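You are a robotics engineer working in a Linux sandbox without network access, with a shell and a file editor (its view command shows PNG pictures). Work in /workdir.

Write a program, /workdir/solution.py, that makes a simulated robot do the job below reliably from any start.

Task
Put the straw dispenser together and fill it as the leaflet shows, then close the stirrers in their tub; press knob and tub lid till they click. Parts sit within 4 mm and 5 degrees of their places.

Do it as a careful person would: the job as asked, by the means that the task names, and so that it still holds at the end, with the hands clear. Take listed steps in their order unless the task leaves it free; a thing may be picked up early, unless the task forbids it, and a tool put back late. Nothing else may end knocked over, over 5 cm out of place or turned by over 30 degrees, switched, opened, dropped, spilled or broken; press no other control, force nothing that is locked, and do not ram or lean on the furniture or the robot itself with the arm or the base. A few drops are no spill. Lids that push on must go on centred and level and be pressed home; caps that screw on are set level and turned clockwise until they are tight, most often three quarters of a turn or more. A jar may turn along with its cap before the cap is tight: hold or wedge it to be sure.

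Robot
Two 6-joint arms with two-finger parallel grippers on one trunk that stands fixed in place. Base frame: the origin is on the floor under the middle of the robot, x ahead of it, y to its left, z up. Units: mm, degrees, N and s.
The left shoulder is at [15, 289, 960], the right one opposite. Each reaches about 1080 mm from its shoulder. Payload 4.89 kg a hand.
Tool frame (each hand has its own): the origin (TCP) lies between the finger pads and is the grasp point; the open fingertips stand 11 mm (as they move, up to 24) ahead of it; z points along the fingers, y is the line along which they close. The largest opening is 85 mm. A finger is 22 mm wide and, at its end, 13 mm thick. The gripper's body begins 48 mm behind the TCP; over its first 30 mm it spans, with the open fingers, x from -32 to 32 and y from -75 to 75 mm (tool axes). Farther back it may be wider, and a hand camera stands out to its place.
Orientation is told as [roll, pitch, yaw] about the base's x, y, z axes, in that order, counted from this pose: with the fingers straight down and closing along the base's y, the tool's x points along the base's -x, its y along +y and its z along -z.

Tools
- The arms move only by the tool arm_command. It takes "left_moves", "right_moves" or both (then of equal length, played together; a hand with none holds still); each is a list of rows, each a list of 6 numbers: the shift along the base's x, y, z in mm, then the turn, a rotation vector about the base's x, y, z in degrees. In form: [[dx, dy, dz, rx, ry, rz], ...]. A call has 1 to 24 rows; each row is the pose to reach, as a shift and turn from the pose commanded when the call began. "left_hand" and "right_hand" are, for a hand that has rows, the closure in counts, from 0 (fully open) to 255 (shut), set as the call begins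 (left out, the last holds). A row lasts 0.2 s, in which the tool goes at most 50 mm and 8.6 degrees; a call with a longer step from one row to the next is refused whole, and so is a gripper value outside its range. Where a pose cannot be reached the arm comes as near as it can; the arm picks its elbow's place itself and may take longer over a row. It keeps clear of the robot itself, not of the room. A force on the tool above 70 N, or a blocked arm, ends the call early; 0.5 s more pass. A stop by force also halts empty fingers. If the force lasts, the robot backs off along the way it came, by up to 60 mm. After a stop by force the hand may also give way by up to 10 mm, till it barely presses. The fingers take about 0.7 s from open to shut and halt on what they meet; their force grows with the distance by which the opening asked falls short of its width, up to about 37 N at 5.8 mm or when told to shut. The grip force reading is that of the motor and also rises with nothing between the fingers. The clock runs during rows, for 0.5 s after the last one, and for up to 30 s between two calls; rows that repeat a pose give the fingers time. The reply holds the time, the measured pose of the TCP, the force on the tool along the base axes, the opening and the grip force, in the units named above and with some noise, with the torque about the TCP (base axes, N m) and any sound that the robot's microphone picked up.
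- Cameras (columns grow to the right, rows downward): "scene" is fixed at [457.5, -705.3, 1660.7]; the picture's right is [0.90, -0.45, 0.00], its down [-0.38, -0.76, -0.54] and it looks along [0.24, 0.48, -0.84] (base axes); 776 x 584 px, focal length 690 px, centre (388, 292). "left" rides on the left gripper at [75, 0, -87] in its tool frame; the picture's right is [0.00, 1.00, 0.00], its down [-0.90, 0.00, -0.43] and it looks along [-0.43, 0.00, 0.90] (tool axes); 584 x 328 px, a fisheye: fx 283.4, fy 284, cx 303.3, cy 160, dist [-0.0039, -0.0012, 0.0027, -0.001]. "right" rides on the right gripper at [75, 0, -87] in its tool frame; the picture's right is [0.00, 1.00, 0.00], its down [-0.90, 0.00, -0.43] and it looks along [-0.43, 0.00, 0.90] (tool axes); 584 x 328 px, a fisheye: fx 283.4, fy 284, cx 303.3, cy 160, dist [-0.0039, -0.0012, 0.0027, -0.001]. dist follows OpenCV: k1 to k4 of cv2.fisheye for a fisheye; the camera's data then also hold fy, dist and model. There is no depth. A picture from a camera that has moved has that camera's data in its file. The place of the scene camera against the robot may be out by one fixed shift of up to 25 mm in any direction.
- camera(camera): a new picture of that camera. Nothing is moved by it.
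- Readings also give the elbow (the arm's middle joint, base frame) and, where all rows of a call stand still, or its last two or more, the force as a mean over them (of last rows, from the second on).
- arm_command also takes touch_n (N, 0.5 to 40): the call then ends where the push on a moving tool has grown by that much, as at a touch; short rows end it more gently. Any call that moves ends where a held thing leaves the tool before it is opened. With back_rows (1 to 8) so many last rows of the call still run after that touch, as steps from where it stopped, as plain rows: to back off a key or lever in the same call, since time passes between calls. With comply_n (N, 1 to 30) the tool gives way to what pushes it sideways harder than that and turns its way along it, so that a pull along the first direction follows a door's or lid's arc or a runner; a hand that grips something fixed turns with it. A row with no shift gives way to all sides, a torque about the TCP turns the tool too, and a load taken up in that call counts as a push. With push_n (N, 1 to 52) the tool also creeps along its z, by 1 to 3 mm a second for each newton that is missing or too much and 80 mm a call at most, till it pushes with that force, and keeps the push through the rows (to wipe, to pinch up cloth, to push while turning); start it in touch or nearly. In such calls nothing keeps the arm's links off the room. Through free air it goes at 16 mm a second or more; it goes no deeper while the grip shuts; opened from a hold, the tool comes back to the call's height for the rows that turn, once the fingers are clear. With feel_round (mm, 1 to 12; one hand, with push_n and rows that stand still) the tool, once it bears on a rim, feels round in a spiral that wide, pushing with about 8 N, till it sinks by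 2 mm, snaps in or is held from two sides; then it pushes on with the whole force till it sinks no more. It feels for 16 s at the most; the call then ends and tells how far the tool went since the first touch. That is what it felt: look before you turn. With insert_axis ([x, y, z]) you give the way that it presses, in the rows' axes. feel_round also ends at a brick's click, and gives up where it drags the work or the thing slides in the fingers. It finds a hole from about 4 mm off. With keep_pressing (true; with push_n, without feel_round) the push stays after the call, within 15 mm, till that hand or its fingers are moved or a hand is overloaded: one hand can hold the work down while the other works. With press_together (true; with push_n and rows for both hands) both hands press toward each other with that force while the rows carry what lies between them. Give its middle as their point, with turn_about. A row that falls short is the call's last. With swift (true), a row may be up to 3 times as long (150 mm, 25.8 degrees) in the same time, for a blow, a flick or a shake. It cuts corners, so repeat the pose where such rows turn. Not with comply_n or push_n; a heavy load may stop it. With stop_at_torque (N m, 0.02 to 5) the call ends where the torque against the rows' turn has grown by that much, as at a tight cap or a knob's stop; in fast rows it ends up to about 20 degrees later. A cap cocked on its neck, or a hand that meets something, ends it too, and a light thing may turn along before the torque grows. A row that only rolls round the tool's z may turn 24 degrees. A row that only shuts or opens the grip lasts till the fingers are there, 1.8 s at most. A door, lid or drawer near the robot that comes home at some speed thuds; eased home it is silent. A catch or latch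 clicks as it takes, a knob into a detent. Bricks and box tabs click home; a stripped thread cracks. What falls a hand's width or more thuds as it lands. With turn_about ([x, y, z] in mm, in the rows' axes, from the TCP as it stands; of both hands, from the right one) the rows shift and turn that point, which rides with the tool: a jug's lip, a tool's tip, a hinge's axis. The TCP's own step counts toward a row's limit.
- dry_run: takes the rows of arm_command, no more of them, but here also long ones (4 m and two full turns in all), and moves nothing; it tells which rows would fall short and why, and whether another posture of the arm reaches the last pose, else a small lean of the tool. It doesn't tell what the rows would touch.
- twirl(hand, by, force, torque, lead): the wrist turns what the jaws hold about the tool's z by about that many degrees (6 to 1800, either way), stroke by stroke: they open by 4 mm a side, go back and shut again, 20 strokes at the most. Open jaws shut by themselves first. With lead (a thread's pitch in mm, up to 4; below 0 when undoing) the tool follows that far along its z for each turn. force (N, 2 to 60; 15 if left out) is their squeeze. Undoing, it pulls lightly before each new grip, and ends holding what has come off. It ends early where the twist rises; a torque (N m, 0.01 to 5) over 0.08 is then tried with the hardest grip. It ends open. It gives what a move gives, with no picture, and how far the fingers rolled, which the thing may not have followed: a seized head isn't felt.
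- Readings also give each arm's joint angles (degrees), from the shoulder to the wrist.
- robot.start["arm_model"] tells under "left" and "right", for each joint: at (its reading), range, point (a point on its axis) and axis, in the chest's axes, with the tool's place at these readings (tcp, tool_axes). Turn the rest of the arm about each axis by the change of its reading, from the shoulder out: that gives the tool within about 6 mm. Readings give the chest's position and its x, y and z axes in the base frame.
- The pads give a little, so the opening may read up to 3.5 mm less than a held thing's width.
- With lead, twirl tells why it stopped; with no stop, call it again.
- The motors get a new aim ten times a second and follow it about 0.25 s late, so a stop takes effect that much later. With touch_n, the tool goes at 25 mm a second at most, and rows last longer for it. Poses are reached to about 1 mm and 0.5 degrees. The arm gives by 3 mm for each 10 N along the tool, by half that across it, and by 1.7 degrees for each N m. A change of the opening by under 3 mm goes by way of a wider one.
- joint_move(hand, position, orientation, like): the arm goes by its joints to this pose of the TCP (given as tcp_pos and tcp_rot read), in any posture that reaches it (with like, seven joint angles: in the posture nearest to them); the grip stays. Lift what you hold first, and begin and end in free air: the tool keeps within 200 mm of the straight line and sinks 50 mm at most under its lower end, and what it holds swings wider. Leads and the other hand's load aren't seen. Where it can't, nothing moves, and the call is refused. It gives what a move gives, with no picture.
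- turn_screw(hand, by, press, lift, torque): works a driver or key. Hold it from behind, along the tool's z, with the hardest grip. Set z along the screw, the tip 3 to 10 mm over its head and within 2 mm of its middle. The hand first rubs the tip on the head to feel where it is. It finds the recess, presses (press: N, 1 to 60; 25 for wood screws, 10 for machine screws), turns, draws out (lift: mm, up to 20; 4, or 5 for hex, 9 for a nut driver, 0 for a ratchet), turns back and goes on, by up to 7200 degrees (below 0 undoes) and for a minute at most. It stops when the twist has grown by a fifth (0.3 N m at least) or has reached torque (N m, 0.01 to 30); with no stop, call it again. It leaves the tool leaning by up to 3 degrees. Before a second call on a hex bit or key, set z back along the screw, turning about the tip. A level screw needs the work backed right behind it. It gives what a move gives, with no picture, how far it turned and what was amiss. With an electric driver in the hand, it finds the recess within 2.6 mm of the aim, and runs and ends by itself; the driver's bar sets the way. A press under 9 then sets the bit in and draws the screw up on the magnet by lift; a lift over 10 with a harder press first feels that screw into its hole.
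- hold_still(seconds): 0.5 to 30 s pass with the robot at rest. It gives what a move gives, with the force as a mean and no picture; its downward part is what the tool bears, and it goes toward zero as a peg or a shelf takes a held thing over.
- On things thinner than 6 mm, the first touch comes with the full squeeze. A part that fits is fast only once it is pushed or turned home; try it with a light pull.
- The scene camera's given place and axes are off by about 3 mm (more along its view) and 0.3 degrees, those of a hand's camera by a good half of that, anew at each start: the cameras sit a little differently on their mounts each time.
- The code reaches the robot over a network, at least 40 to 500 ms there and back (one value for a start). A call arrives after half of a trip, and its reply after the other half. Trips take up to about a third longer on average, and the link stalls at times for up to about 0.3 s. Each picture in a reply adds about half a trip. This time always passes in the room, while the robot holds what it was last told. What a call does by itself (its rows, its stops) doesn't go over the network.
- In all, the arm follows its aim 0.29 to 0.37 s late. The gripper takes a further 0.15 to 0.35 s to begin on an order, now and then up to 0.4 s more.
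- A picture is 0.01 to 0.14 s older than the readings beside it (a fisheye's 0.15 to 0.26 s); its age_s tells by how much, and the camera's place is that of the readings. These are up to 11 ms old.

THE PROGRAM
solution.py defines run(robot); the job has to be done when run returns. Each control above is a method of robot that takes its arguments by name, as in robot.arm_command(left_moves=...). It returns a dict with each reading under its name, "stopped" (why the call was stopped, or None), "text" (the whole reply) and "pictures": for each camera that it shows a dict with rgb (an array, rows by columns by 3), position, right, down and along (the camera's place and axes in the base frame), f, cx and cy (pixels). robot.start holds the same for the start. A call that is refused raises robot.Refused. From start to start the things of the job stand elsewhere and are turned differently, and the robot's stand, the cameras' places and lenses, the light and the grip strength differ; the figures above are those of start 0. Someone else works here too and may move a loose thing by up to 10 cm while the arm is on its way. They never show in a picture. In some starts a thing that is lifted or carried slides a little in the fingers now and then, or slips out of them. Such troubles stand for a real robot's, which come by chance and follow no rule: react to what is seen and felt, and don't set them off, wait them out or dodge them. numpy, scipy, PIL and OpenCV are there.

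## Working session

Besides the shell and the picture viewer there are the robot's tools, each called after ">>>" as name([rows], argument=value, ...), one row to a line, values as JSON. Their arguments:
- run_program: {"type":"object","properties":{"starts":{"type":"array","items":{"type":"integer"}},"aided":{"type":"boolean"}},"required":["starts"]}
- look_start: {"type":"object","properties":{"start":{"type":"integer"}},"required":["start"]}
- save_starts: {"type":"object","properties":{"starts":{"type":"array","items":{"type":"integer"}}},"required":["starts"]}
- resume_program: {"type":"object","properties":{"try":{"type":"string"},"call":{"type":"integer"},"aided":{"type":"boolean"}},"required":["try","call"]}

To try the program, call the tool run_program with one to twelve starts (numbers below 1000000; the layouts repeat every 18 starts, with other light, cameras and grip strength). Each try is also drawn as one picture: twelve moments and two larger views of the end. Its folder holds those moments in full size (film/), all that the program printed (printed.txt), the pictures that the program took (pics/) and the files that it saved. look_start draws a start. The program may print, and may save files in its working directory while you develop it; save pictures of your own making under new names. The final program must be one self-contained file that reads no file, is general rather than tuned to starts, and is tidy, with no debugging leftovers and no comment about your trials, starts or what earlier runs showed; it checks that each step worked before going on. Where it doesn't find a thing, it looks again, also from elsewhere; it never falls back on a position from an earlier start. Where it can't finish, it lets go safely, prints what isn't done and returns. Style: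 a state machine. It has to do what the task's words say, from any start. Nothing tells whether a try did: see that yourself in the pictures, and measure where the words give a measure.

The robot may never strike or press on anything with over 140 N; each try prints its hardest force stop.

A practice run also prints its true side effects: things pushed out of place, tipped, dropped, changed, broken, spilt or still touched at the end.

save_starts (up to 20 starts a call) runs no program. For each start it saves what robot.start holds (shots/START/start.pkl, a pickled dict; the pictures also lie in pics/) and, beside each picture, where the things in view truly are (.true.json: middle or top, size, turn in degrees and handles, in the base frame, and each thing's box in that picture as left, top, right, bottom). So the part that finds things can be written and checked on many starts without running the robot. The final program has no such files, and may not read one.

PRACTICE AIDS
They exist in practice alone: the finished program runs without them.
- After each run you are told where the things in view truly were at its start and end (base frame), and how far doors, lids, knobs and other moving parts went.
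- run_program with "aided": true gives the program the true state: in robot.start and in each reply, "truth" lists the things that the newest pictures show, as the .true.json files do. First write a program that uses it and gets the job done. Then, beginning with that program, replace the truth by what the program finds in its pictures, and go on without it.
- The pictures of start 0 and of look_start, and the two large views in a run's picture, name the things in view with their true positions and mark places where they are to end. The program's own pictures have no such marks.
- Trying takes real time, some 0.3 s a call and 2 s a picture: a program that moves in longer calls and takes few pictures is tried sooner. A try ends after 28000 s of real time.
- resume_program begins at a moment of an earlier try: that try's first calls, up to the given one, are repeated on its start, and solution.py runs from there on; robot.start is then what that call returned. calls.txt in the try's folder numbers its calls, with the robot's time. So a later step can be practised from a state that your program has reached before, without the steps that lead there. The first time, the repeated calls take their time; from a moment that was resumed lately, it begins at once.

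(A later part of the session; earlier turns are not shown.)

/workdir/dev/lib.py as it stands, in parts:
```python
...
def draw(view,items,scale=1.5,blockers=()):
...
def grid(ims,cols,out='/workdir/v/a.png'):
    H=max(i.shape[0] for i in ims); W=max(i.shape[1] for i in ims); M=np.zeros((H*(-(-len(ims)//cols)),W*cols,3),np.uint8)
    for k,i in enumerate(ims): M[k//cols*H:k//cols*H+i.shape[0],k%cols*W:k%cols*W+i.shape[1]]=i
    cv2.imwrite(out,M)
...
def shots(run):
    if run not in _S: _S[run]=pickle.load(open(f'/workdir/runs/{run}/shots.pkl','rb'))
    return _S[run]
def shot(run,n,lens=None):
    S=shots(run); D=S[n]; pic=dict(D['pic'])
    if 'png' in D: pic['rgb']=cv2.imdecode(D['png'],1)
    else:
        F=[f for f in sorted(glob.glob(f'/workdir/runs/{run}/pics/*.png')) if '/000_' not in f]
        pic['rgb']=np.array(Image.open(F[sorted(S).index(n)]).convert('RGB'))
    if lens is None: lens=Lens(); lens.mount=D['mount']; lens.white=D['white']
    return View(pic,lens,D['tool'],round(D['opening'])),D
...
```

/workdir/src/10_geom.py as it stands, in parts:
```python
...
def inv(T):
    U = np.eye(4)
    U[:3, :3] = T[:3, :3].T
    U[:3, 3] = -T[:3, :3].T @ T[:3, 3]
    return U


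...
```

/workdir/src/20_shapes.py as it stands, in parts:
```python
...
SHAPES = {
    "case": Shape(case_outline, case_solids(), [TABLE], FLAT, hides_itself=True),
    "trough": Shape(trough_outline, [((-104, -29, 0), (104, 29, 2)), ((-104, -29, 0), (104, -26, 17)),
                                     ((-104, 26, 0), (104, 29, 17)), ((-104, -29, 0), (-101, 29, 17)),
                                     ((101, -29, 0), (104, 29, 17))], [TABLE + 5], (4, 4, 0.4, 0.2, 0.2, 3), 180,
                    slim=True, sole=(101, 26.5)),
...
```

```bash
cd /workdir; cat src/20_shapes.py; cat dev/lib.py
```

```text
# ---------------------------------------------------------------- what the things look like
# An outline is a table with a row for each edge point: its place, the edge's direction,
# a point on the inner side, and the colour step expected inwards (zero: any step will do).

ANY = (0.0, 0.0, 0.0)
DARK = (-0.15, -0.65, -0.2)
LIGHT = (0.4, 0.3, 0.3)
RED = (1.0, -0.5, -0.5)
YELLOW = (0.0, 1.0, -1.0)
TEAL = (-1.0, 0.3, 0.3)


def edge_rows(points, directions, inside, colour):
    rows = np.empty((len(points), 12))
    rows[:, :3], rows[:, 3:6], rows[:, 6:9], rows[:, 9:] = points, directions, inside, colour
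    return rows


def line(a, b, colour=ANY, inwards=(0, 0, 0), pitch=5.0):
    a, b = np.array(a, float), np.array(b, float)
    count = max(2, int(norm(b - a) / pitch))
    points = a + (b - a) * ((np.arange(count) + 1) / (count + 1))[:, None]
    return edge_rows(points, unit(b - a), points + inwards, colour)


def circle(centre, radius, axis=Z, colour=ANY, pitch=3.0):
    u = unit(np.cross(axis, Y))
    v = np.cross(axis, u)
    angle = np.linspace(0, 2 * np.pi, max(12, int(2 * np.pi * radius / pitch)), endpoint=False)[:, None]
    points = centre + radius * (np.cos(angle) * u + np.sin(angle) * v)
    return edge_rows(points, np.cos(angle) * v - np.sin(angle) * u, centre, colour)


def barrel(a, b, radius, eye, colour=ANY, radius_b=None, pitch=4.0, ends=(True, True)):
    """Silhouette of a cylinder or cone from a to b."""
    a, b = np.array(a, float), np.array(b, float)
    radius_b = radius_b or radius
    axis = unit(b - a)
    slope = (radius_b - radius) / norm(b - a)
    along = (eye - a) @ axis
    across = eye - a - along * axis
    edges = [np.empty((0, 12))]
    cos = (radius + slope * along) / (norm(across) + 1e-6)
    if abs(cos) < 1:
        for side in (1, -1):
            out = cos * unit(across) + side * np.sqrt(1 - cos * cos) * np.cross(axis, unit(across))
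            edges.append(line(a + radius * out, b + radius_b * out, colour, -out, pitch))
    for centre, r, sign, wanted in ((a, radius, -1, ends[0]), (b, radius_b, 1, ends[1])):
        if wanted:
            rim = circle(centre, r, axis, colour, min(pitch, 3.0))
            wall_seen = np.sum((unit(rim[:, :3] - centre) - slope * axis) * (eye - rim[:, :3]), 1) > 0
            rim[:, 6:9] = (a + b) / 2
            edges.append(rim[wall_seen != (sign * (eye - centre) @ axis > 0)])
    return np.vstack(edges)


def block(low, high, eye, colour=ANY, pitch=5.0, corner=0.0):
    """Silhouette of a box."""
    bounds = np.array([low, high], float)
    seen = np.array([eye < bounds[0], eye > bounds[1]])
    edges = [np.empty((0, 12))]
    for k, m, n in itertools.product(range(3), range(2), range(2)):
        i, j = (k + 1) % 3, (k + 2) % 3
        if seen[m, i] != seen[n, j] and bounds[1, k] - bounds[0, k] > 2 * corner + 2:
            ends, inwards = np.empty((2, 3)), np.zeros(3)
            ends[:, k], ends[:, i], ends[:, j] = bounds[:, k] + [corner, -corner], bounds[m, i], bounds[n, j]
            inwards[i], inwards[j] = 1 - 2 * m, 1 - 2 * n
            edges.append(line(*ends, colour, inwards, pitch))
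    return np.vstack(edges)


def case_outline(eye):
    """Origin: on the table under the middle of the roller; x to the knob, y to the back."""
    edges = [line([-208, y, 6], [121, y, 6], pitch=7) for y in (-63.3, 61.9)]
    edges += [line([x, -63, 6], [x, 62, 6]) for x in (-208.8, 121.3)]
    edges += [line([-112, y, 124.5], [112, y, 124.5], pitch=7) for y in (52.7, 54.9)]
    edges += [circle([-173, 13, 37], r, pitch=5) for r in (24.1, 26.1)]
    edges.append(line([-112, 52.7, 77.8], [112, 52.7, 77.8], DARK, -Y - Z))
    if eye[1] > 16 - 0.55 * (eye[2] - 57):
        edges.append(line([-112, 16, 57], [112, 16, 57], DARK, Y))
    for side in (1, -1):
        mirror = np.array([side, 1, 1])
        pieces = [([112, 16, 57], [112, 52.7, 77.8], DARK, -side * X), ([118, 54.9, 6], [118, 54.9, 124.5])]
        for x in (112, 118):
            pieces += [([x, 8.5, 124.5], [x, 53, 124.5]), ([x, -26, 124.5], [x, -8.5, 124.5]),
                       ([x, -27.8, 6], [x, -27.8, 123]), ([x, -4.45, 41], [x, -4.45, 117]),
                       ([x, 4.45, 41], [x, 4.45, 117])]
        pieces += [([112, y, 124.5], [118, y, 124.5], ANY, (0, 0, 0), 1.5) for y in (-8.5, 8.5)]
        for y, out in ((-23.4, -1), (-11.8, 1)):
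            x = 112 if (eye[1] - y) * out > 0 else 108
            pieces.append(([x, y, 38], [x, y, 117], DARK, -out * Y))
        edges += [line(mirror * a, mirror * b, *rest) for a, b, *rest in pieces]
    return np.vstack(edges)


def case_solids():
    solids = [((-208.8, -63.3, 0), (121.3, 61.9, 8)), ((-118, 52.7, 0), (118, 54.9, 124.5))]
    for x, channel in ((-118, -112), (112, 108)):
        solids += [((x, -27.8, 0), (x + 6, -4.5, 124)), ((x, 4.5, 0), (x + 6, 54.9, 124.5)),
                   ((x, -5, 0), (x + 6, 5, 40.4)), ((channel, -23.4, 36), (channel + 4, -11.8, 118))]
    ramp = shift(0, 16, 57) @ turn(x=29.5)
    return solids + [((-112, 0, -6), (112, 42, 0), ramp), ((-191, -5, 0), (-155, 31, 37))]


def trough_outline(eye):
    """From above, its inner walls show better than its foot, which blends with its shadow."""
    edges = [block((-103.1, -28.4, 0.5), (103.1, 28.4, 16.7), eye, DARK, pitch=3, corner=7.5)]
    if norm(eye) < 190:
        edges += [line([-96, 26.5 * side, 16.7], [96, 26.5 * side, 16.7], DARK, -side * Y, 3)
                  for side in (1, -1) if eye[1] * side < 10]
    elif eye[2] > norm(eye[:2]):
        edges = [edges[0][edges[0][:, 2] > 16]]
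        for out, half, run, pitch in ((X, 101.3, 19 * Y, 2), (Y, 25.7, 94 * X, 3)):
            edges += [line(half * way + 2 * Z - run, half * way + 2 * Z + run, DARK, Z + way, pitch)
                      for way in (out, -out) if (half - eye @ way) / eye[2] > norm(eye) / 1000]
    return np.vstack(edges)


def roller_outline(eye):
    return np.vstack([barrel(-107.3 * X, 107.3 * X, 14.6, eye, DARK, pitch=5),
                      barrel(113 * X, 121 * X, 3.9, eye, ANY, pitch=3, ends=(False, False)),
                      barrel(-121 * X, -113 * X, 3.9, eye, ANY, pitch=3, ends=(False, False))])


def long_axle_outline(eye):
    """Only a view from abeam tells it from the edge of the board."""
    rows = barrel(120 * X, 131 * X, 3.9, eye, LIGHT, pitch=1, ends=(False, False))
    return rows if abs(eye[0]) < 140 else rows[:0]


def knob_outline(eye):
    """The bore opens towards -x."""
    edges = [barrel(-6.6 * X, 7.4 * X, 15, eye, RED, pitch=2)]
    for x in (-6.6, 7.4):
        rim = circle(x * X, 15, X, RED, 2)
        rim[:, 6:9] = rim[:, :3] * [0, 1, 1]
        faces = np.sum(rim[:, 6:9] * (eye - rim[:, :3]), 1) > 0
        edges = [edges[0][np.abs(edges[0][:, 0] - x) > 0.01]] + edges[1:] + [rim[faces]]
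    if unit(eye + 11.6 * X)[0] < -0.3:
        edges.append(circle(-11.6 * X, 4.6, X, DARK, 1.5))
    dark = barrel(-11.6 * X, 11 * X, 15, eye, DARK, pitch=2.5)
    return np.vstack(edges + [dark[np.abs(dark[:, 0] - 0.4) > 8]])


def window_outline(eye):
    """Only the dark bar at its top shows well; its short ends get as much say as they need."""
    coarse, fine = (block((-99.7, -2.9, 72), (99.7, 2.9, 83), eye, DARK, pitch) for pitch in (3, 1))
    return np.vstack([coarse[coarse[:, 3] > 0.5], fine[fine[:, 3] < 0.5]])


def pane_outline(eye):
    """The window lying down, when its clear pane shows faintly."""
    corners = [(-111, 0, 72), (-111, 0, 0), (111, 0, 0), (111, 0, 72)]
    return np.vstack([window_outline(eye)] + [line(a, b, pitch=4) for a, b in zip(corners, corners[1:])])


def straw_outline(eye):
    return barrel(-98.5 * X, 98.5 * X, 5, eye, YELLOW)


def cover_outline(eye):
    edges = [barrel(35 * Z, 46 * Z, 11.8, eye, DARK, pitch=1.5)]
    across = np.linspace(-0.9, 0.9, 19)
    for side in (1, -1):
        low = 0 if eye[1] * side > 46 else 11.5
        edges.append(line([-121, 46 * side, low], [121, 46 * side, low]))
        arch = np.c_[np.full(19, 121.5 * side), 46 * across, 25 - 13.5 * across ** 2]
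        edges.append(edge_rows(arch, unit(np.c_[0 * across, np.full(19, 46), -27 * across]), 0, ANY))
        if eye[0] * side > 122:
            edges.append(line([121.5 * side, -46, 0], [121.5 * side, 46, 0]))
    return np.vstack(edges)


def hollow_outline(eye):
    """The cover overturned."""
    edges = [barrel(35 * Z, 46 * Z, 11.8, eye, DARK, pitch=1.5)] if abs(eye[1]) > -1.3 * eye[2] else []
    for side in (1, -1):
        edges += [line([-121, 46 * side, z], [121, 46 * side, z]) for z in ((0, 11.5) if abs(eye[1]) > 70 else (0,))]
        edges.append(line([121.5 * side, -46, 0], [121.5 * side, 46, 0], pitch=2))
    return np.vstack(edges)


def tub_outline(eye):
    return np.vstack([barrel(0 * Z, 114 * Z, 20.7, eye, radius_b=25.2, ends=(False, False)),
                      circle(118 * Z, 25.8, pitch=2), circle(0.5 * Z, 20.7, pitch=4)])


def bundle_outline(eye):
    abeam = abs(unit(eye - 57 * Z)[2]) < 0.45
    rows = barrel((0 if abeam else 18) * Z, 114 * Z, 11.8, eye, RED, pitch=2.5, ends=(abeam, True))
    return rows[(rows[:, 2] < 40) | (rows[:, 2] > 74)]


def lid_outline(eye):
    return circle(12 * Z, 29.2, Z, LIGHT)


def board_outline(eye):
    return block((-159.5, -134.5, 0.5), (159.5, 134.5, 7.5), eye, TEAL, pitch=8, corner=6)


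def leaflet_outline(eye):
    """Origin: the middle of its foot; x away from the robot."""
    top = np.array([138.0, 0, 263])
    edges = [line(-210 * Y + Z, 210 * Y + Z), line(top - 210 * Y, top + 210 * Y)]
    return np.vstack(edges + [line(y * Y, top + y * Y) for y in (-210, 210)])


def box(low, high, frame=np.eye(4)):
    """A solid: the pose of its middle and its half sizes."""
    low, high = np.array(low, float), np.array(high, float)
    return frame @ shift(*(low + high) / 2), (high - low) / 2


def round_solids(radius, low, high, frame=np.eye(4)):
    half = 0.92 * radius, 0.39 * radius
    return [((-half[0], -half[1], low), (half[0], half[1], high), frame @ turn(z=angle)) for angle in (0, 45, 90, 135)]


def tube_solids(radius, low, high):
    stave = (radius - 3, -0.4 * radius, low), (radius, 0.4 * radius, high)
    return [(*stave, turn(z=angle)) for angle in range(0, 360, 45)]


def wire(solids, pitch):
    """Points along the edges of solids."""
    points = []
    for frame, half in solids:
        for k, a, b in itertools.product(range(3), (-1, 1), (-1, 1)):
            run = np.linspace(-1, 1, int(2 * half[k] / pitch) + 2)
            points.append(place(frame, np.roll(np.c_[run, a + 0 * run, b + 0 * run], k, 1) * half))
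    return np.unique(np.vstack(points).round(1), axis=0)


def moved(T, solids):
    return [(T @ frame, half) for frame, half in solids]


def gap(these, those, enough=30.0):
    """A lower bound on the distance between two sets of solids, by separating axes."""
    (A, a), (B, b) = ([np.array(column) for column in zip(*solids)] for solids in (these, those))
    offset = B[None, :, :3, 3] - A[:, None, :3, 3]
    A, B = A[:, :3, :3].transpose(0, 2, 1), B[:, :3, :3].transpose(0, 2, 1)
    extent = (np.abs(A) * a[..., None]).sum(1)[:, None] + (np.abs(B) * b[..., None]).sum(1)
    i, j = np.nonzero((np.abs(offset) - extent).max(-1) < enough)
    axes = np.concatenate([A[i], B[j], unit(np.cross(A[i, :, None], B[j, None]).reshape(-1, 9, 3))], 1)
    spans = np.concatenate([A[i] * a[i, :, None], B[j] * b[j, :, None]], 1)
    distance = np.abs(axes @ offset[i, j, :, None])[..., 0] - np.abs(axes @ spans.transpose(0, 2, 1)).sum(-1)
    return distance.max(1).min(initial=enough)


# How a thing may lie once it has toppled: pairs of attitude and level, its play then, its outline if that differs,
# and the turns that then leave it as good as it was.
Fallen = collections.namedtuple("Fallen", "postures play outline turns", defaults=[None, [np.eye(4)]])


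class Shape:
    """levels: heights at which its origin may rest. play: how far a first sighting may be off in each freedom.
    period: the turn about z after which it is the same (0: round). two_ended: it looks much the same turned about.
    telltale: a piece of its outline that only one of its ends has. slim: it looks much the same shifted along itself.
    sole: half sizes of a flat underside, whose height and slant follow from the planks that it lies on."""

    def __init__(self, outline, solids, levels, play, period=360, two_ended=False, telltale=None, slim=False,
                 hides_itself=False, fallen=None, sole=None):
        self.outline, self.solids = outline, [box(*solid) for solid in solids]
        self.levels, self.play, self.fallen = levels, np.array(play, float), fallen
        self.period, self.two_ended, self.telltale, self.slim = period, two_ended, telltale, slim
        self.lookalikes = [turn(z=180)] * two_ended + [shift(x) for x in (-15, -7, 0, 7, 15)] * slim
        self.sole, self.planks = sole, []
        self.hiders = self.solids if hides_itself else []
        self.corners = wire(self.solids, 500)
        self.middle = (self.corners.min(0) + self.corners.max(0)) / 2
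        self.radius = norm(self.corners[:, :2]).max()

    def toppled(self, T):
        return self.fallen is not None and lean(T) > 45

    def play_at(self, T):
        return np.array(self.fallen.play, float) if self.toppled(T) else self.play

    def outline_at(self, T):
        return self.toppled(T) and self.fallen.outline or self.outline

    def laid(self, T):
        """The pose in which it comes to lie at this spot."""
        if self.sole is None:
            return T
        flat = shift(*T[:2, 3]) @ turn(z=heading(T))
        grid = np.mgrid[-1:1:81j, -1:1:21j, 1:2].reshape(3, -1).T * [*self.sole, 1]
        ground = np.full(len(grid), TABLE)
        for frame, half in self.planks:
            ground[np.all(np.abs(place(inv(frame) @ flat, grid)[:, :2]) < half[:2] - 1, 1)] = BOARD
        along, across, height = optimize.linprog(Z, -grid, -ground, bounds=(None, None)).x
        return flat @ shift(z=height) @ turn(np.degrees(across), -np.degrees(along))

    def twins(self, T):
        """The poses in which it takes up the same room and serves as well."""
        ways = [T @ U for U in self.fallen.turns] if self.toppled(T) else [T]
        return [U @ turn(z=angle) for U in ways for angle in range(0, 360, self.period or 30)]


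def gap_between(A, B, shape):
    """How far apart two poses of a shape are at its rim, leaving out turns that do not show."""
    period = 180 if shape.two_ended else shape.period or 1e-6
    turned = abs((heading(A) - heading(B) + period / 2) % period - period / 2)
    return norm((A - B)[:2, 3]) + np.radians(turned) * shape.radius


LYING = turn(y=90)
FLAT = (4, 4, 0, 0, 0, 2)
PLANK = (-160, -135, 0), (160, 135, 8)
SHAPES = {
    "case": Shape(case_outline, case_solids(), [TABLE], FLAT, hides_itself=True),
    "trough": Shape(trough_outline, [((-104, -29, 0), (104, 29, 2)), ((-104, -29, 0), (104, -26, 17)),
                                     ((-104, 26, 0), (104, 29, 17)), ((-104, -29, 0), (-101, 29, 17)),
                                     ((101, -29, 0), (104, 29, 17))], [TABLE + 5], (4, 4, 0.4, 0.2, 0.2, 3), 180,
                    slim=True, sole=(101, 26.5)),
    "roller": Shape(roller_outline, round_solids(15, -108, 108, LYING) + [((-122, -3, -3), (134, 3, 3))],
                    [BOARD + 19, BOARD + 11], (4, 4, 2, 0, 1, 3), two_ended=True, telltale=long_axle_outline),
    "knob": Shape(knob_outline, round_solids(15, -12, 12, LYING), [BOARD + 16.5, TABLE + 15], (4, 4, 1, 0, 1, 10),
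                  two_ended=True, fallen=Fallen([(turn(y=-90), TABLE + 16)], (3, 4, 4, 0, 1, 1),
                                                turns=[turn(x=angle) for angle in range(0, 360, 30)])),
    "window": Shape(window_outline, [((-111, -1.5, 0), (111, 1.5, 83)), ((-100, -3, 72), (100, 3, 83))],
                    [BOARD + 1], (4, 4, 1.5, 0.3, 0.3, 3), 180, slim=True,
                    fallen=Fallen([(turn(x=90), BOARD), (turn(x=103), BOARD + 21), (turn(x=75), BOARD + 1)],
                                  (4, 4, 4, 4, 3, 2), pane_outline)),
    "straw": Shape(straw_outline, round_solids(5, -98.5, 98.5, LYING), [BOARD + 19, BOARD + 1], (4, 4, 3, 0, 1, 3), 180,
                   slim=True),
    "cover": Shape(cover_outline, [((-121.5, -46, 0), (121.5, 46, 13)), ((-121.5, -36, 0), (121.5, 36, 19)),
                                   ((-121.5, -22, 0), (121.5, 22, 24.5))] + round_solids(12, 35, 46),
                   [TABLE + 6], (4, 4, 3, 4, 4, 4), 180,
                   fallen=Fallen([(turn(x=137), TABLE + 45), (turn(x=180), TABLE + 50)], (4, 4, 4, 5, 3, 3),
                                 hollow_outline)),
    "tub": Shape(tub_outline, round_solids(23, 0, 60) + tube_solids(25, 60, 118), [BOARD], (4, 4, 2, 0.5, 0.5, 0), 0,
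                 fallen=Fallen([(turn(y=87.5), TABLE + 25)], (3, 4, 4, 4, 2, 0))),
    "bundle": Shape(bundle_outline, round_solids(12, 0, 114), [BOARD + 1], (4, 4, 1.5, 0.5, 0.5, 0), 0,
                    fallen=Fallen([(LYING, TABLE + 16)], (3, 4, 4, 4, 2, 0), turns=[np.eye(4), shift(z=114) @ DOWN])),
    "lid": Shape(lid_outline, round_solids(29.5, 0, 12), [TABLE + 6], (4, 4, 3, 8, 8, 0), 0),
    "board 1": Shape(board_outline, [PLANK] + [((-98, y, 0), (76, y + 17, 28)) for y in (-80, 63)], [TABLE], FLAT, 180),
    "board 2": Shape(board_outline, [PLANK] + [((6, y, 0), (24, y + 18, 32)) for y in (-87, 69)]
                     + round_solids(20, 0, 32, shift(-95)), [TABLE], FLAT, 180),
    "leaflet": Shape(leaflet_outline, [((0, -212, 0), (60, 212, 299), turn(y=27.7))], [TABLE], FLAT),
}


def fingertip(opening):
    """How far the fingertips stand ahead of the TCP."""
    return np.sqrt(57.2 ** 2 - (opening / 2 - 5.5) ** 2) - 32.7


@functools.lru_cache(None)
def hand_solids(opening):
    """The gripper in its tool frame."""
    pad, tip = opening / 2, fingertip(opening)
    link = np.degrees(np.arcsin((pad - 5.5) / 57.2))
    finger = [((-11, pad, tip - 38), (11, pad + 6.5, tip)), ((-11, pad + 6, tip - 40), (11, pad + 13, tip - 6)),
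              ((-13, pad + 2, tip - 57), (13, pad + 31, tip - 41)), ((-13, 59, -93), (13, 76, -35)),
              ((-19, -7, -6), (19, 7, 58), shift(0, 13, -81) @ turn(x=-link))]
    solids = [box(*b) for b in finger]
    body = [((-16, -22, -100), (16, 22, -49)), ((-20, -60, -100), (20, 60, -75)), ((-55, -18, -122), (-30, 18, -83)),
            ((-14, -17, -27), (14, 17, -1), shift(75, 0, -87) @ turn(y=-25.5))]
    return solids + moved(turn(z=180), solids) + [box(*b) for b in body + round_solids(38, -145, -99)]
import glob,pickle,json,sys,os
exec(''.join(open(f).read() for f in sorted(glob.glob('/workdir/src/*.py'))))
np.set_printoptions(precision=2,suppress=True,linewidth=170)
CAM=shift(75,0,-87); CAM[:3,:3]=np.array([[0,1,0],[-0.903,0,-0.4297],[-0.4297,0,0.903]]).T
def oldview(f,lens,opening=85):
    P=pickle.load(open(f+'.pkl','rb'))['pic']; G=shift(*P['position']); G[:3,:3]=np.c_[P['right'],P['down'],P['along']]
    return View(P,lens,G@inv(CAM),opening)
def draw(view,items,scale=1.5,blockers=()):
    im=np.clip(view.image[...,::-1]*0.8,0,1)**0.7*255; im=im*(0.75+0.25*view.free[...,None]); im[...,0]+=20*(1-view.free)
    im=cv2.resize(np.clip(im,0,255).astype(np.uint8),None,fx=scale,fy=scale,interpolation=cv2.INTER_CUBIC)
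    for sh,T in items:
        rows=view.edges(sh,T,blockers)
        if not len(rows): continue
        uv,n,d,s=match_edges(view,rows,1.5)
        for p,dd,ss in zip(uv,d,s): cv2.circle(im,(int(p[0]*scale*8-4),int(p[1]*scale*8-4)),7,(0,255,0) if ss>0 and abs(dd)<0.9 else (0,0,255),-1,cv2.LINE_AA,3)
    return np.ascontiguousarray(im[::-1,::-1])
def grid(ims,cols,out='/workdir/v/a.png'):
    H=max(i.shape[0] for i in ims); W=max(i.shape[1] for i in ims); M=np.zeros((H*(-(-len(ims)//cols)),W*cols,3),np.uint8)
    for k,i in enumerate(ims): M[k//cols*H:k//cols*H+i.shape[0],k%cols*W:k%cols*W+i.shape[1]]=i
    cv2.imwrite(out,M)
def fmt(T):
    e=Rotation.from_matrix(T[:3,:3]).as_euler('xyz',degrees=True); return '[%.1f %.1f %.1f|%.1f %.1f %.1f]'%(*T[:3,3],*e)
def snapview(f,lens=None):
    D=pickle.load(open(f+'.pkl','rb'))
    if lens is None: lens=Lens(); lens.mount=D['mount']; lens.white=D['white']
    return View(D['pic'],lens,D['tool'],round(D['opening'])),D
def ortho(v,C,o,u,w,ur,vr,s=9,gain=1.3,step=5):
    U,W=np.meshgrid(np.arange(ur[0],ur[1],1/s),np.arange(vr[1],vr[0],-1/s))
    P=place(C,np.array(o,float)+U[...,None]*u+W[...,None]*w)
    im=cv2.remap(v.image,(v.project(P)-.5).astype(np.float32),None,cv2.INTER_CUBIC)[...,::-1]
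    im=np.ascontiguousarray((np.clip(im*gain,0,1)**.6*255).astype(np.uint8))
    for b in range(vr[0],vr[1],step):
        y=int((vr[1]-b)*s); cv2.line(im,(0,y),(8,y),(0,0,255)); cv2.putText(im,str(b),(10,y+4),0,.4,(0,0,255))
        for a in range(ur[0],ur[1],step): cv2.circle(im,(int((a-ur[0])*s),y),1,(0,0,255),-1)
    for b in range(ur[0],ur[1],step):
        y=int((b-ur[0])*s); cv2.line(im,(y,0),(y,8),(0,0,255)); cv2.putText(im,str(b),(y-8,20),0,.4,(0,0,255))
    cv2.putText(im,str(place(inv(C),v.frame[:3,3]).round())+str(o),(60,50),0,.5,(255,0,0))
    return im
from PIL import Image
_S={}
def shots(run):
    if run not in _S: _S[run]=pickle.load(open(f'/workdir/runs/{run}/shots.pkl','rb'))
    return _S[run]
def shot(run,n,lens=None):
    S=shots(run); D=S[n]; pic=dict(D['pic'])
    if 'png' in D: pic['rgb']=cv2.imdecode(D['png'],1)
    else:
        F=[f for f in sorted(glob.glob(f'/workdir/runs/{run}/pics/*.png')) if '/000_' not in f]
        pic['rgb']=np.array(Image.open(F[sorted(S).index(n)]).convert('RGB'))
    if lens is None: lens=Lens(); lens.mount=D['mount']; lens.white=D['white']
    return View(pic,lens,D['tool'],round(D['opening'])),D
def load(f):
    n,name,D,pl,side,poses,fitted,A=pickle.load(open(f,'rb'))
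    cell=Cell.__new__(Cell); cell.readings={}; cell.poses=poses; cell.fitted=fitted
    for h in MIRRORS:
        T=A[h][0]; cell.readings.update({h+'_tcp_pos':T[:3,3].tolist(),h+'_tcp_rot':Rotation.from_matrix((T@inv(DOWN))[:3,:3]).as_euler('xyz',degrees=True).tolist(),h+'_opening':part_of(A[h][1]).width if A[h][1] else 85,h+'_joint angles':np.insert(joints_for(h,T),2,0).tolist()})
    cell.arms={h:Arm(cell,h) for h in MIRRORS}
    for h,a in cell.arms.items(): a.aim,a.load,a.grasp=A[h][:3]
    return cell,cell.arms[side]
def zoom(v,sh,T,s=4,pad=12,bl=(),dots=True):
    uv=v.project(place(T,sh.corners)); lo=np.clip(uv.min(0)-pad,0,None).astype(int); hi=np.minimum(uv.max(0)+pad,[584,328]).astype(int)
    im=draw(v,[(sh,T)] if dots else [],s,bl)[::-1,::-1]
    return im[lo[1]*s:hi[1]*s,lo[0]*s:hi[0]*s][::-1,::-1]
TRUE={'case':'case','trough':'trough','roller':'grooved','knob':'knob','window':'window','straw':'jumbo','cover':'cover','tub':'stirrer tub','bundle':'bundle','lid':'tub lid'}
CENTRE={'roller':(6,0,0),'trough':(0,0,8.5),'window':(0,0,41.5),'cover':(0,0,23),'tub':(0,0,59),'bundle':(0,0,57),'lid':(0,0,6),'knob':(0,0,0),'straw':(0,0,0)}
def truth_near(Ds,name,T):
    k=name.split()[0]; c=place(T,np.array(CENTRE[k],float)); L=[t for D in Ds for t in D['truth'] or [] if TRUE[k] in t['name'] and 'board' not in t['name']]
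    return (min((np.array(t['centre']) for t in L),key=lambda p:norm(p-c))-c) if L else np.full(3,np.nan)
def hand(D): return moved(D['tool'],hand_solids(round(D['opening'])))+arm_solids(D['side'],joints_for(D['side'],D['tool']) if joints_for(D['side'],D['tool']) is not None else np.zeros(6))
def fakecell(D):
    cell=Cell.__new__(Cell); cell.poses=dict(D['poses']); cell.fitted=dict(D['fitted']); return cell
def pairs(run,state):
    S=shots(run); ns=[n for n,d in S.items() if d['state']==state]; k=0
    while k<len(ns)-1:
        a,b=ns[k:k+2]
        if b-a<=4 and S[a]['side']!=S[b]['side']:
            (v,D),(w,E)=shot(run,a),shot(run,b); v.others=hand(E) if b-a==1 else []; w.others=hand(D); cell=fakecell(D); sh=cell.shape('case')
            bl=cell.blockers('case')+(moved(D['tool']@inv(D['grasp']),shape_of(D['name']).solids) if D['load'] else [])
            case=cell.poses['case']=refine(sh,cell.poses['case'],[v,w],CASE_PLAY,bl,ROUGH).pose
            yield a,cell,[u.displaced(case@inv(refine(sh,case,[u],CAMERA_PLAY,bl,pivot=inv(case)@u.frame).pose)) for u in (v,w)],D,E; k+=2
        else: k+=1
RUNS=lambda *p:[os.path.basename(d) for q in p for d in sorted(glob.glob(f'/workdir/runs/{q}*'))]
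def aligns(*kinds):
    for f in sorted(glob.glob('/tmp/al/*.pkl')):
        for a in pickle.load(open(f,'rb')):
            if kinds and a['name'] not in kinds: continue
            V=[]
            for pic,png,m,w,tool,given,o,others in a['views']:
                L=Lens(); L.mount,L.white=m,w; pic=dict(pic,rgb=cv2.imdecode(png,1),position=given[:3,3],right=given[:3,0],down=given[:3,1],along=given[:3,2]); V.append(View(pic,L,tool,o,others))
            yield a,V
```

```bash
cd /workdir; cat src/30_vision.py
```

```text
# ---------------------------------------------------------------- seeing

def sample(image, uv):
    uv = (uv - 0.5).astype(np.float32)
    return cv2.remap(image, uv[..., 0], uv[..., 1], cv2.INTER_LINEAR, borderMode=cv2.BORDER_REPLICATE)


def hidden(points, eye, solids):
    """Which points have one of the solids between them and the eye."""
    if not solids:
        return np.zeros(len(points), bool)
    frames, halves = (np.array(column) for column in zip(*solids))
    start = frames[:, :3, :3].transpose(0, 2, 1) @ (np.c_[points.T, eye] - frames[:, :3, 3:])
    start, ray, halves = start[..., :-1], start[..., -1:] - start[..., :-1] + 1e-9, halves[..., None] - 0.6
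    enter, leave = (-halves - start) / ray, (halves - start) / ray
    near, far = np.minimum(enter, leave).max(1), np.maximum(enter, leave).min(1)
    return np.any((far > np.maximum(near, 0)) & (near < 1), 0)


class Lens:
    """What is learnt about a hand camera: the colour of white and the error of its mount."""

    def __init__(self):
        self.white = None
        self.mount = np.zeros(6)
        self.certainty = np.diag(1 / np.array([2, 2, 3.5, 0.25, 0.25, 0.25]) ** 2)


class View:
    """A hand camera's picture, with the parts that the gripper hides masked."""

    def __init__(self, picture, lens, tool, opening, others=()):
        self.lens, self.tool, self.others = lens, tool, list(others)
        self.given = shift(*picture["position"])
        self.given[:3, :3] = np.c_[picture["right"], picture["down"], picture["along"]]
        self.focal = np.array([picture["f"], picture.get("fy", picture["f"])])
        self.centre = np.array([picture["cx"], picture["cy"]])
        self.dist = np.r_[np.asarray(picture["dist"])[::-1], 1]
        rgb = picture["rgb"].astype(np.float32)
        self.free = self.unmasked(rgb.shape[:2], opening)
        if lens.white is None:
            pixels = rgb[self.free > 0]
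            low, high = np.percentile(pixels.sum(1), [72, 92])
            lens.white = np.median(pixels[(pixels.sum(1) >= low) & (pixels.sum(1) <= high)], 0)
        self.image = cv2.GaussianBlur(rgb / lens.white, (0, 0), 0.6)

    @property
    def frame(self):
        return self.given @ twist(self.lens.mount)

    def project(self, points):
        local = place(inv(self.frame), points)
        radius = np.hypot(local[..., 0], local[..., 1]) + 1e-9
        angle = np.minimum(np.arctan2(radius, local[..., 2]), 1.5)
        scale = angle * np.polyval(self.dist, angle ** 2) / radius
        return self.centre + self.focal * local[..., :2] * scale[..., None]

    def unmasked(self, size, opening):
        rows, columns = np.mgrid[:size[0], :size[1]]
        free = (norm((np.dstack([columns, rows]) - self.centre) / self.focal) < 0.97).astype(np.uint8)
        for solid in hand_solids(opening)[:11]:
            uv = self.project(place(self.tool, wire([solid], 12)))
            cv2.fillConvexPoly(free, cv2.convexHull(uv.astype(np.int32)), 0)
        return cv2.erode(free, np.ones((11, 11), np.uint8), borderValue=0).astype(np.float32)

    def displaced(self, T):
        """The same camera, moved by T."""
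        view = copy.copy(self)
        view.given, view.tool = T @ self.given, T @ self.tool
        return view

    def edges(self, shape, T, blockers=(), outline=None):
        """The outline of a shape at pose T as far as this view can show it, in base coordinates."""
        eye = self.frame[:3, 3]
        rows = (outline or shape.outline_at(T))(place(inv(T), eye))
        if not len(rows):
            return rows
        rows = np.c_[place(T, rows[:, :3]), rows[:, 3:6] @ T[:3, :3].T, place(T, rows[:, 6:9]), rows[:, 9:]]
        solids = list(blockers) + self.others + moved(T, shape.hiders)
        clear = sample(self.free, self.project(rows[None, :, :3]))[0] > 0.9
        end_on = norm(np.cross(rows[:, 3:6], unit(rows[:, :3] - eye))) < 0.25
        return rows[clear & ~end_on & ~hidden(rows[:, :3], eye, solids)]

    def normals(self, rows):
        """Picture points of edge rows with their tangents and inward normals."""
        uv = self.project(rows[..., :3])
        tangent = unit(self.project(rows[..., :3] + 0.1 * rows[..., 3:6]) - uv)
        normal = tangent[..., ::-1] * [-1, 1]
        inwards = np.sum((self.project(rows[..., :3] + 0.1 * unit(rows[..., 6:9] - rows[..., :3])) - uv) * normal, -1)
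        return uv, tangent, normal * np.where(inwards < 0, -1, 1)[..., None]

    def leverage(self, rows, frame):
        """By how many pixels each edge point moves along its normal for the six freedoms of a frame."""
        uv, _, normal = self.normals(rows)
        slope = np.stack([np.sum((self.project(rows[:, :3] + 0.1 * e) - uv) * normal, 1) for e in np.eye(3)], 1) * 10
        torque = np.radians(np.cross(rows[:, :3] - frame[:3, 3], slope))
        return np.c_[slope @ frame[:3, :3], torque @ frame[:3, :3]]


def response(step, colour):
    """How well steps in the picture agree with the expected colour steps."""
    return np.where(np.any(colour != 0, -1), np.sum(step * colour, -1), norm(step) / np.sqrt(3))


def tinted(pixels, colour):
    """How far (0 to 1) pixels have the colour that is expected on the inner side of their edge."""
    excess = np.where(colour.max(-1) < 0, 0.62 - pixels.max(-1), np.sum((pixels - 0.5) * colour, -1))
    return np.where(colour.any(-1), np.clip(excess / 0.14, 0, 1), 1)


def match_edges(view, rows, reach):
    """For each edge point the offset, in pixels along its normal, of the likeliest step, and its strength."""
    uv, tangent, normal = view.normals(rows)
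    offsets = np.arange(-reach - 1, reach + 1.01, 0.25)
    across = uv[:, None] + offsets[:, None] * normal[:, None]
    profile = np.mean([sample(view.image, across + k * tangent[:, None]) for k in (-1.5, 0, 1.5)], 0)
    slope = response(profile[:, 4:] - profile[:, :-4], rows[:, None, 9:]) / (0.3 + 0.7 * profile.mean((1, 2))[:, None])
    offsets = offsets[3:-3]
    before, here, after = slope[:, :-2], slope[:, 1:-1], slope[:, 2:]
    peak = (here >= after) & (here > before) & (here > 0.012)
    merit = np.where(peak, np.sqrt(np.abs(here)) * np.exp(-(offsets / reach) ** 2), 0)
    best = np.arange(len(rows)), merit.argmax(1)
    offset = offsets[best[1]] + 0.125 * (before - after)[best] / np.minimum((before - 2 * here + after)[best], -1e-9)
    return uv, normal, np.where(peak[best], offset, reach), np.where(peak[best], here[best], 0)


class Fit:
    """A pose, and the share of the outline that the pictures bear out."""

    def __init__(self, pose, agreeing, count):
        self.pose, self.share, self.merit = pose, agreeing / (count + 3), agreeing - 0.4 * count


CLOSE = (5, 3.5, 2.5, 2, 1.5, 1.5)
ROUGH = (8, 5, 3.5, 2.5, 2, 2)
PATIENT = (8, 8, 5, 5, 3.5, 3.5, 2.5, 2.5, 2, 2, 1.5, 1.5)


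def refine(shape, guess, views, play, blockers=(), reaches=CLOSE, pivot=np.eye(4), start=None, calibrate=False):
    """Fit a shape's pose to the edges in some views. play: how far each of its six freedoms, taken about the
    pivot, may be off. With calibrate, the mounts of the cameras are fitted along with it."""
    lenses = list({id(view.lens): view.lens for view in views}.values()) if calibrate else []
    mounts = [lens.mount.copy() for lens in lenses]
    prior = np.zeros((6 + 6 * len(lenses),) * 2)
    prior[:6, :6] = np.diag(1 / np.maximum(play, 1e-3) ** 2)
    for k, lens in enumerate(lenses, 1):
        prior[6 * k:6 * k + 6, 6 * k:6 * k + 6] = lens.certainty
    T = guess if start is None else start
    for reach in reaches:
        errors = [step_between(np.eye(4), inv(guess @ pivot) @ T @ pivot)]
        errors += [lens.mount - mount for lens, mount in zip(lenses, mounts)]
        information, pull, agreeing, count = prior.copy(), -prior @ np.concatenate(errors), 0, 0
        for view in views:
            rows = view.edges(shape, T, blockers)
            if not len(rows):
                continue
            uv, normal, offset, strength = match_edges(view, rows, reach)
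            jacobian = np.hstack([view.leverage(rows, T @ pivot)]
                                 + [-view.leverage(rows, view.frame) * (lens is view.lens) for lens in lenses])
            weight = np.minimum(strength / 0.06, 1) / (1 + (offset / (0.3 * reach)) ** 2)
            information += jacobian.T @ (jacobian * weight[:, None])
            pull += jacobian.T @ (offset * weight)
            tint = tinted(sample(view.image, (uv + (offset[:, None] + 2) * normal)[None])[0], rows[:, 9:])
            agreeing += np.sum((np.abs(offset) < 0.7 * reach) * np.minimum(strength / 0.025, 1) * tint)
            count += len(rows)
        change = np.linalg.solve(information, pull)
        T = T @ pivot @ twist(change[:6]) @ inv(pivot)
        for k, lens in enumerate(lenses, 1):
            lens.mount = lens.mount + change[6 * k:6 * k + 6]
    covariance = np.linalg.inv(information)
    for k, lens in enumerate(lenses, 1):
        lens.certainty = np.linalg.inv(covariance[6 * k:6 * k + 6, 6 * k:6 * k + 6])
    return Fit(T, agreeing, count)


def evidence(shape, T, views, blockers):
    """How clearly the views show the piece that tells one end of a shape from the other."""
    total = 0
    for view in views if shape.telltale else ():
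        rows = view.edges(shape, T, blockers, shape.telltale)
        if len(rows):
            _, _, offset, strength = match_edges(view, rows, 2.5)
            total += np.sum(np.minimum(strength, 0.2) * (np.abs(offset) < 1.5))
    return total


def refine_either_way(shape, guess, views, blockers=(), reaches=CLOSE):
    """The best of the fits from a guess and from the poses that look much like it."""
    play = shape.play_at(guess)
    fits = [refine(shape, shape.laid(guess), views, play, blockers, reaches)]
    fits += [refine(shape, shape.laid(fits[0].pose @ T), views, play, blockers, reaches) for T in shape.lookalikes]
    if shape.toppled(guess):
        fits.append(refine(shape, scatter(shape, guess, views, 1.5 * play, blockers), views, play, blockers))
    return max(fits, key=lambda fit: fit.merit + 100 * evidence(shape, fit.pose, views, blockers))


def scatter(shape, guess, views, play, blockers=(), pivot=np.eye(4)):
    """Try many poses around a guess, closing in on the one whose outline lies best on edges."""
    random = np.random.default_rng(0)
    best, play, frame = np.zeros(6), np.asarray(play, float), guess @ pivot
    for width, blur, tries in ((1.0, 4.0, 1500), (0.35, 2.5, 500), (0.15, 1.5, 400), (0.06, 1.0, 300)):
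        trials = best + random.normal(size=(tries, 6)) * play * width
        trials[0] = best
        spin = frame[:3, :3] @ Rotation.from_rotvec(trials[:, 3:], degrees=True).as_matrix()
        origin, back = place(frame, trials[:, :3])[:, None], inv(frame @ twist(best))
        score = -0.02 * np.sum((trials / np.maximum(play, 1e-3)) ** 2, 1)
        for view in views:
            rows = view.edges(shape, frame @ twist(best) @ inv(pivot), blockers)
            rows = rows[::len(rows) // 90 + 1]
            if not len(rows):
                continue
            local = place(back, rows[:, :3]), rows[:, 3:6] @ back[:3, :3].T, place(back, rows[:, 6:9])
            points, directions, inside = (vectors @ spin.transpose(0, 2, 1) for vectors in local)
            uv, _, normal = view.normals(np.concatenate([points + origin, directions, inside + origin], -1))
            image = cv2.GaussianBlur(view.image, (0, 0), 0.6 * blur)
            inner, outer = sample(image, uv + blur * normal), sample(image, uv - blur * normal)
            contrast = response(inner - outer, rows[:, 9:]) / (0.3 + 0.35 * (inner + outer).mean(-1))
            score += np.mean(np.tanh(contrast / 0.25) * sample(view.free, uv), 1) / len(views)
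        best = trials[score.argmax()]
    return frame @ twist(best) @ inv(pivot)


def track(shape, guess, views, play, leeway, blockers=(), pivot=np.eye(4)):
    """Fit a shape at its expected pose, or within the wider leeway where that agrees clearly better."""
    widely = functools.partial(refine, shape, guess, views, leeway, blockers, pivot=pivot)
    fits = [widely(start=scatter(shape, guess, views, leeway, blockers, pivot)), widely(ROUGH)]
    fits += [widely(start=fits[0].pose @ shift(x)) for x in (-8, -4, 4, 8) if shape.slim]
    far = max(fits, key=lambda fit: fit.share - 0.004 * apart(guess @ pivot, fit.pose @ pivot)[0])
    near = refine(shape, guess, views, play, blockers, pivot=pivot)
    return far if far.share > near.share + 0.06 else near


def search(shape, views, height, region, blockers, attitude, yaws, keep):
    """Look for a shape anywhere in a region (x0, x1, y0, y1), its origin at the given height.
    The outline is slid over views from above; returns (score, pose), the best first."""
    eye = place(inv(attitude), 2000 * Z)
    rows = shape.outline_at(attitude)(eye)
    rows = rows[~hidden(rows[:, :3], eye, shape.hiders)]
    points, inside = place(attitude, rows[:, :3]), place(attitude, rows[:, 6:9])
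    normal = np.cross(rows[:, 3:6] @ attitude[:3, :3].T, Z)
    level = norm(normal) > 0.4
    normal = unit(normal) * np.where(np.sum(normal * (inside - points), 1) < 0, -1, 1)[:, None]
    points, normal, colours = points[level], normal[level], rows[level, 9:]
    radius, cell = norm(points[:, :2]).max(), 2.5 if shape.radius < 150 else 4
    low = np.array(region[::2]) - radius - 4 * cell
    size = [fft.next_fast_len(int(n)) for n in (np.array(region[1::2]) + radius + 4 * cell - low) / cell]
    ground = np.stack(np.meshgrid(*(a + cell * np.arange(n) for a, n in zip(low, size)), indexing="ij"), -1)
    free = np.ones(size, np.uint8)
    for corners in (wire([solid], 500) for solid in blockers):
        if corners[:, 2].max() > BOARD + 4:
            cv2.fillConvexPoly(free, cv2.convexHull(((corners[:, :2] - low) / cell).astype(np.int32)[:, ::-1]), 0)
    kinds = np.c_[np.round(points[:, 2] / max(12, np.ptp(points[:, 2]) / 8)), colours]
    layers = []
    for kind in np.unique(kinds, axis=0):
        members = (kinds == kind).all(1)
        plane = np.dstack([ground, np.full(size, height + points[members, 2].mean())])
        total, weights = 0, 1e-3
        for view in views:
            uv = view.project(plane)
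            flat = cv2.GaussianBlur(sample(view.image, uv), (0, 0), 0.8)
            dx, dy = np.gradient(flat, axis=(0, 1))
            gradient = (dx + 1j * dy) / (0.3 + 0.7 * flat.mean(-1, keepdims=True))
            if kind[1:].any():
                field = gradient @ kind[1:]
                field *= cv2.dilate(tinted(flat, kind[1:]), np.ones((5, 5))) / (np.abs(field) + 0.05)
            else:
                field = np.mean(gradient ** 2, -1)
                field = field / (np.abs(field) + 0.02 ** 2)
            ray = view.frame[:3, 3] - plane
            weight = sample(view.free, uv) * (np.abs(ray[..., 2]) / norm(ray)) ** 6
            total, weights = total + weight * field, weights + weight
        layers.append((members, 1 if kind[1:].any() else 2, fft.fft2((free * total / weights).astype(np.complex64))))
    if yaws is None:
        period = 360 if shape.toppled(attitude) else 180 if shape.two_ended else max(shape.period, 1)
        yaws = np.arange(0, period, np.degrees(min(2.2 * cell / radius, 0.2)))
    best, best_yaw = np.full(size, -1.0), np.zeros(size)
    for yaw in yaws:
        spin, spectrum = np.exp(1j * np.radians(yaw)), 0
        for members, power, layer in layers:
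            spots = (points[members, 0] + 1j * points[members, 1]) * spin / cell
            kernel = np.zeros(size, np.complex64)
            np.add.at(kernel, (np.round(spots.real).astype(int), np.round(spots.imag).astype(int)),
                      ((normal[members, 0] + 1j * normal[members, 1]) * spin) ** power)
            spectrum = spectrum + layer * fft.fft2(kernel).conj()
        score = fft.ifft2(spectrum).real / len(points)
        best_yaw[score > best] = yaw
        best = np.maximum(best, score)
    best[((ground < region[::2]) | (ground > region[1::2])).any(-1)] = -1
    found = []
    for _ in range(keep):
        peak = np.unravel_index(best.argmax(), size)
        T = shift(*ground[peak], height) @ turn(z=best_yaw[peak]) @ attitude
        found.append((best[peak], T))
        offset = (ground - ground[peak]) @ turn(z=best_yaw[peak])[:2, :2]
        best[(np.abs(offset) < np.maximum(0.9 * np.abs(points[:, :2]).max(0), 9)).all(-1)] = -1
    return found


def find(shape, views, region, blockers=(), keep=4, yaws=None, hints=(), fallen=False):
    """Fits of a shape at different places in a region that no blocker takes up, the most convincing first."""
    postures = [(np.eye(4), level) for level in shape.levels]
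    postures += shape.fallen.postures if fallen and shape.fallen else []
    guesses, fits = [(0.45, T) for T in hints], []
    for attitude, level in postures:
        guesses += search(shape, views, level, region, blockers, attitude, yaws, keep)
    for score, T in guesses:
        fit = refine_either_way(shape, T, views, blockers, ROUGH)
        if not blockers or gap(moved(fit.pose, shape.solids), blockers) > -6:
            fits.append((fit.share + 0.7 * score, fit))
    distinct = []
    for _, fit in sorted(fits, key=lambda pair: -pair[0]):
        level_with = (moved(raised(other.pose, fit.pose[2, 3] - other.pose[2, 3]), shape.solids) for other in distinct)
        if all(gap(moved(fit.pose, shape.solids), solids) > 3 for solids in level_with):
            distinct.append(fit)
    return distinct
```

```bash
cd /workdir; cat > dev/q.py <<'E'
exec(open('/workdir/dev/lib.py').read())
run='038_start112'
S=shots(run); ims=[]
print([(n,d['state'],d['side']) for n,d in S.items() if d['name']=='cover'])
for n in (409,411,419,421):
    if n not in S: continue
    v,D=shot(run,n); sh=SHAPES['cover']
    T=D['poses'].get('cover') if not D['load'] and D['state']!='align' else S[419]['tool']@inv(S[426]['grasp'])
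    ims.append(draw(v,[(sh,T)],1.5))
grid(ims,2)
E
python3 dev/q.py; grep -n -i cover runs/038_start112/printed.txt | head -20; ls runs/038_start112
```

```text
[(407, 'locate', 'left'), (409, 'locate', 'left'), (411, 'pick', 'left'), (419, 'align', 'left'), (421, 'align', 'right'), (426, 'align', 'left'), (427, 'align', 'right'), (431, 'align', 'left'), (432, 'align', 'right'), (437, 'align', 'left'), (438, 'align', 'right'), (443, 'align', 'left'), (444, 'align', 'right'), (455, 'locate', 'left'), (457, 'locate', 'left'), (459, 'pick', 'left'), (465, 'align', 'left'), (467, 'align', 'right'), (472, 'align', 'left'), (473, 'align', 'right'), (479, 'align', 'left'), (480, 'align', 'right'), (485, 'align', 'left'), (486, 'align', 'right'), (492, 'align', 'left'), (493, 'align', 'right'), (498, 'check', 'left'), (499, 'check', 'right')]
5:cover, insert: it caught 3.6 mm short of its seat
6:cover, insert: it caught 3.2 mm short of its seat
7:cover, insert: it caught 3.4 mm short of its seat
8:cover, insert: it caught 3.7 mm short of its seat
9:cover, insert: it caught 4.7 mm short of its seat
10:cover, insert: it caught 4.1 mm short of its seat
11:cover, insert: it caught 4.4 mm short of its seat
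12:cover, insert: it caught 3.2 mm short of its seat
13:cover, insert: it caught 3.1 mm short of its seat
calls.txt
film
film.png
pics
printed.txt
shots.pkl
solution.py
state_107.pkl
state_122.pkl
state_134.pkl
state_142.pkl
state_155.pkl
state_156.pkl
state_184.pkl
state_197.pkl
state_22.pkl
state_227.pkl
state_239.pkl
state_269.pkl
state_28.pkl
state_290.pkl
state_308.pkl
state_319.pkl
state_330.pkl
state_342.pkl
state_35.pkl
state_353.pkl
state_364.pkl
state_378.pkl
state_389.pkl
state_404.pkl
state_41.pkl
state_417.pkl
state_424.pkl
state_425.pkl
state_429.pkl
state_430.pkl
state_435.pkl
state_436.pkl
state_441.pkl
state_442.pkl
state_447.pkl
state_453.pkl
state_463.pkl
state_470.pkl
state_471.pkl
state_477.pkl
state_478.pkl
state_483.pkl
state_484.pkl
state_490.pkl
state_491.pkl
state_499.pkl
state_511.pkl
state_522.pkl
state_534.pkl
state_545.pkl
state_556.pkl
state_566.pkl
state_70.pkl
state_81.pkl
state_96.pkl
trace.txt
```

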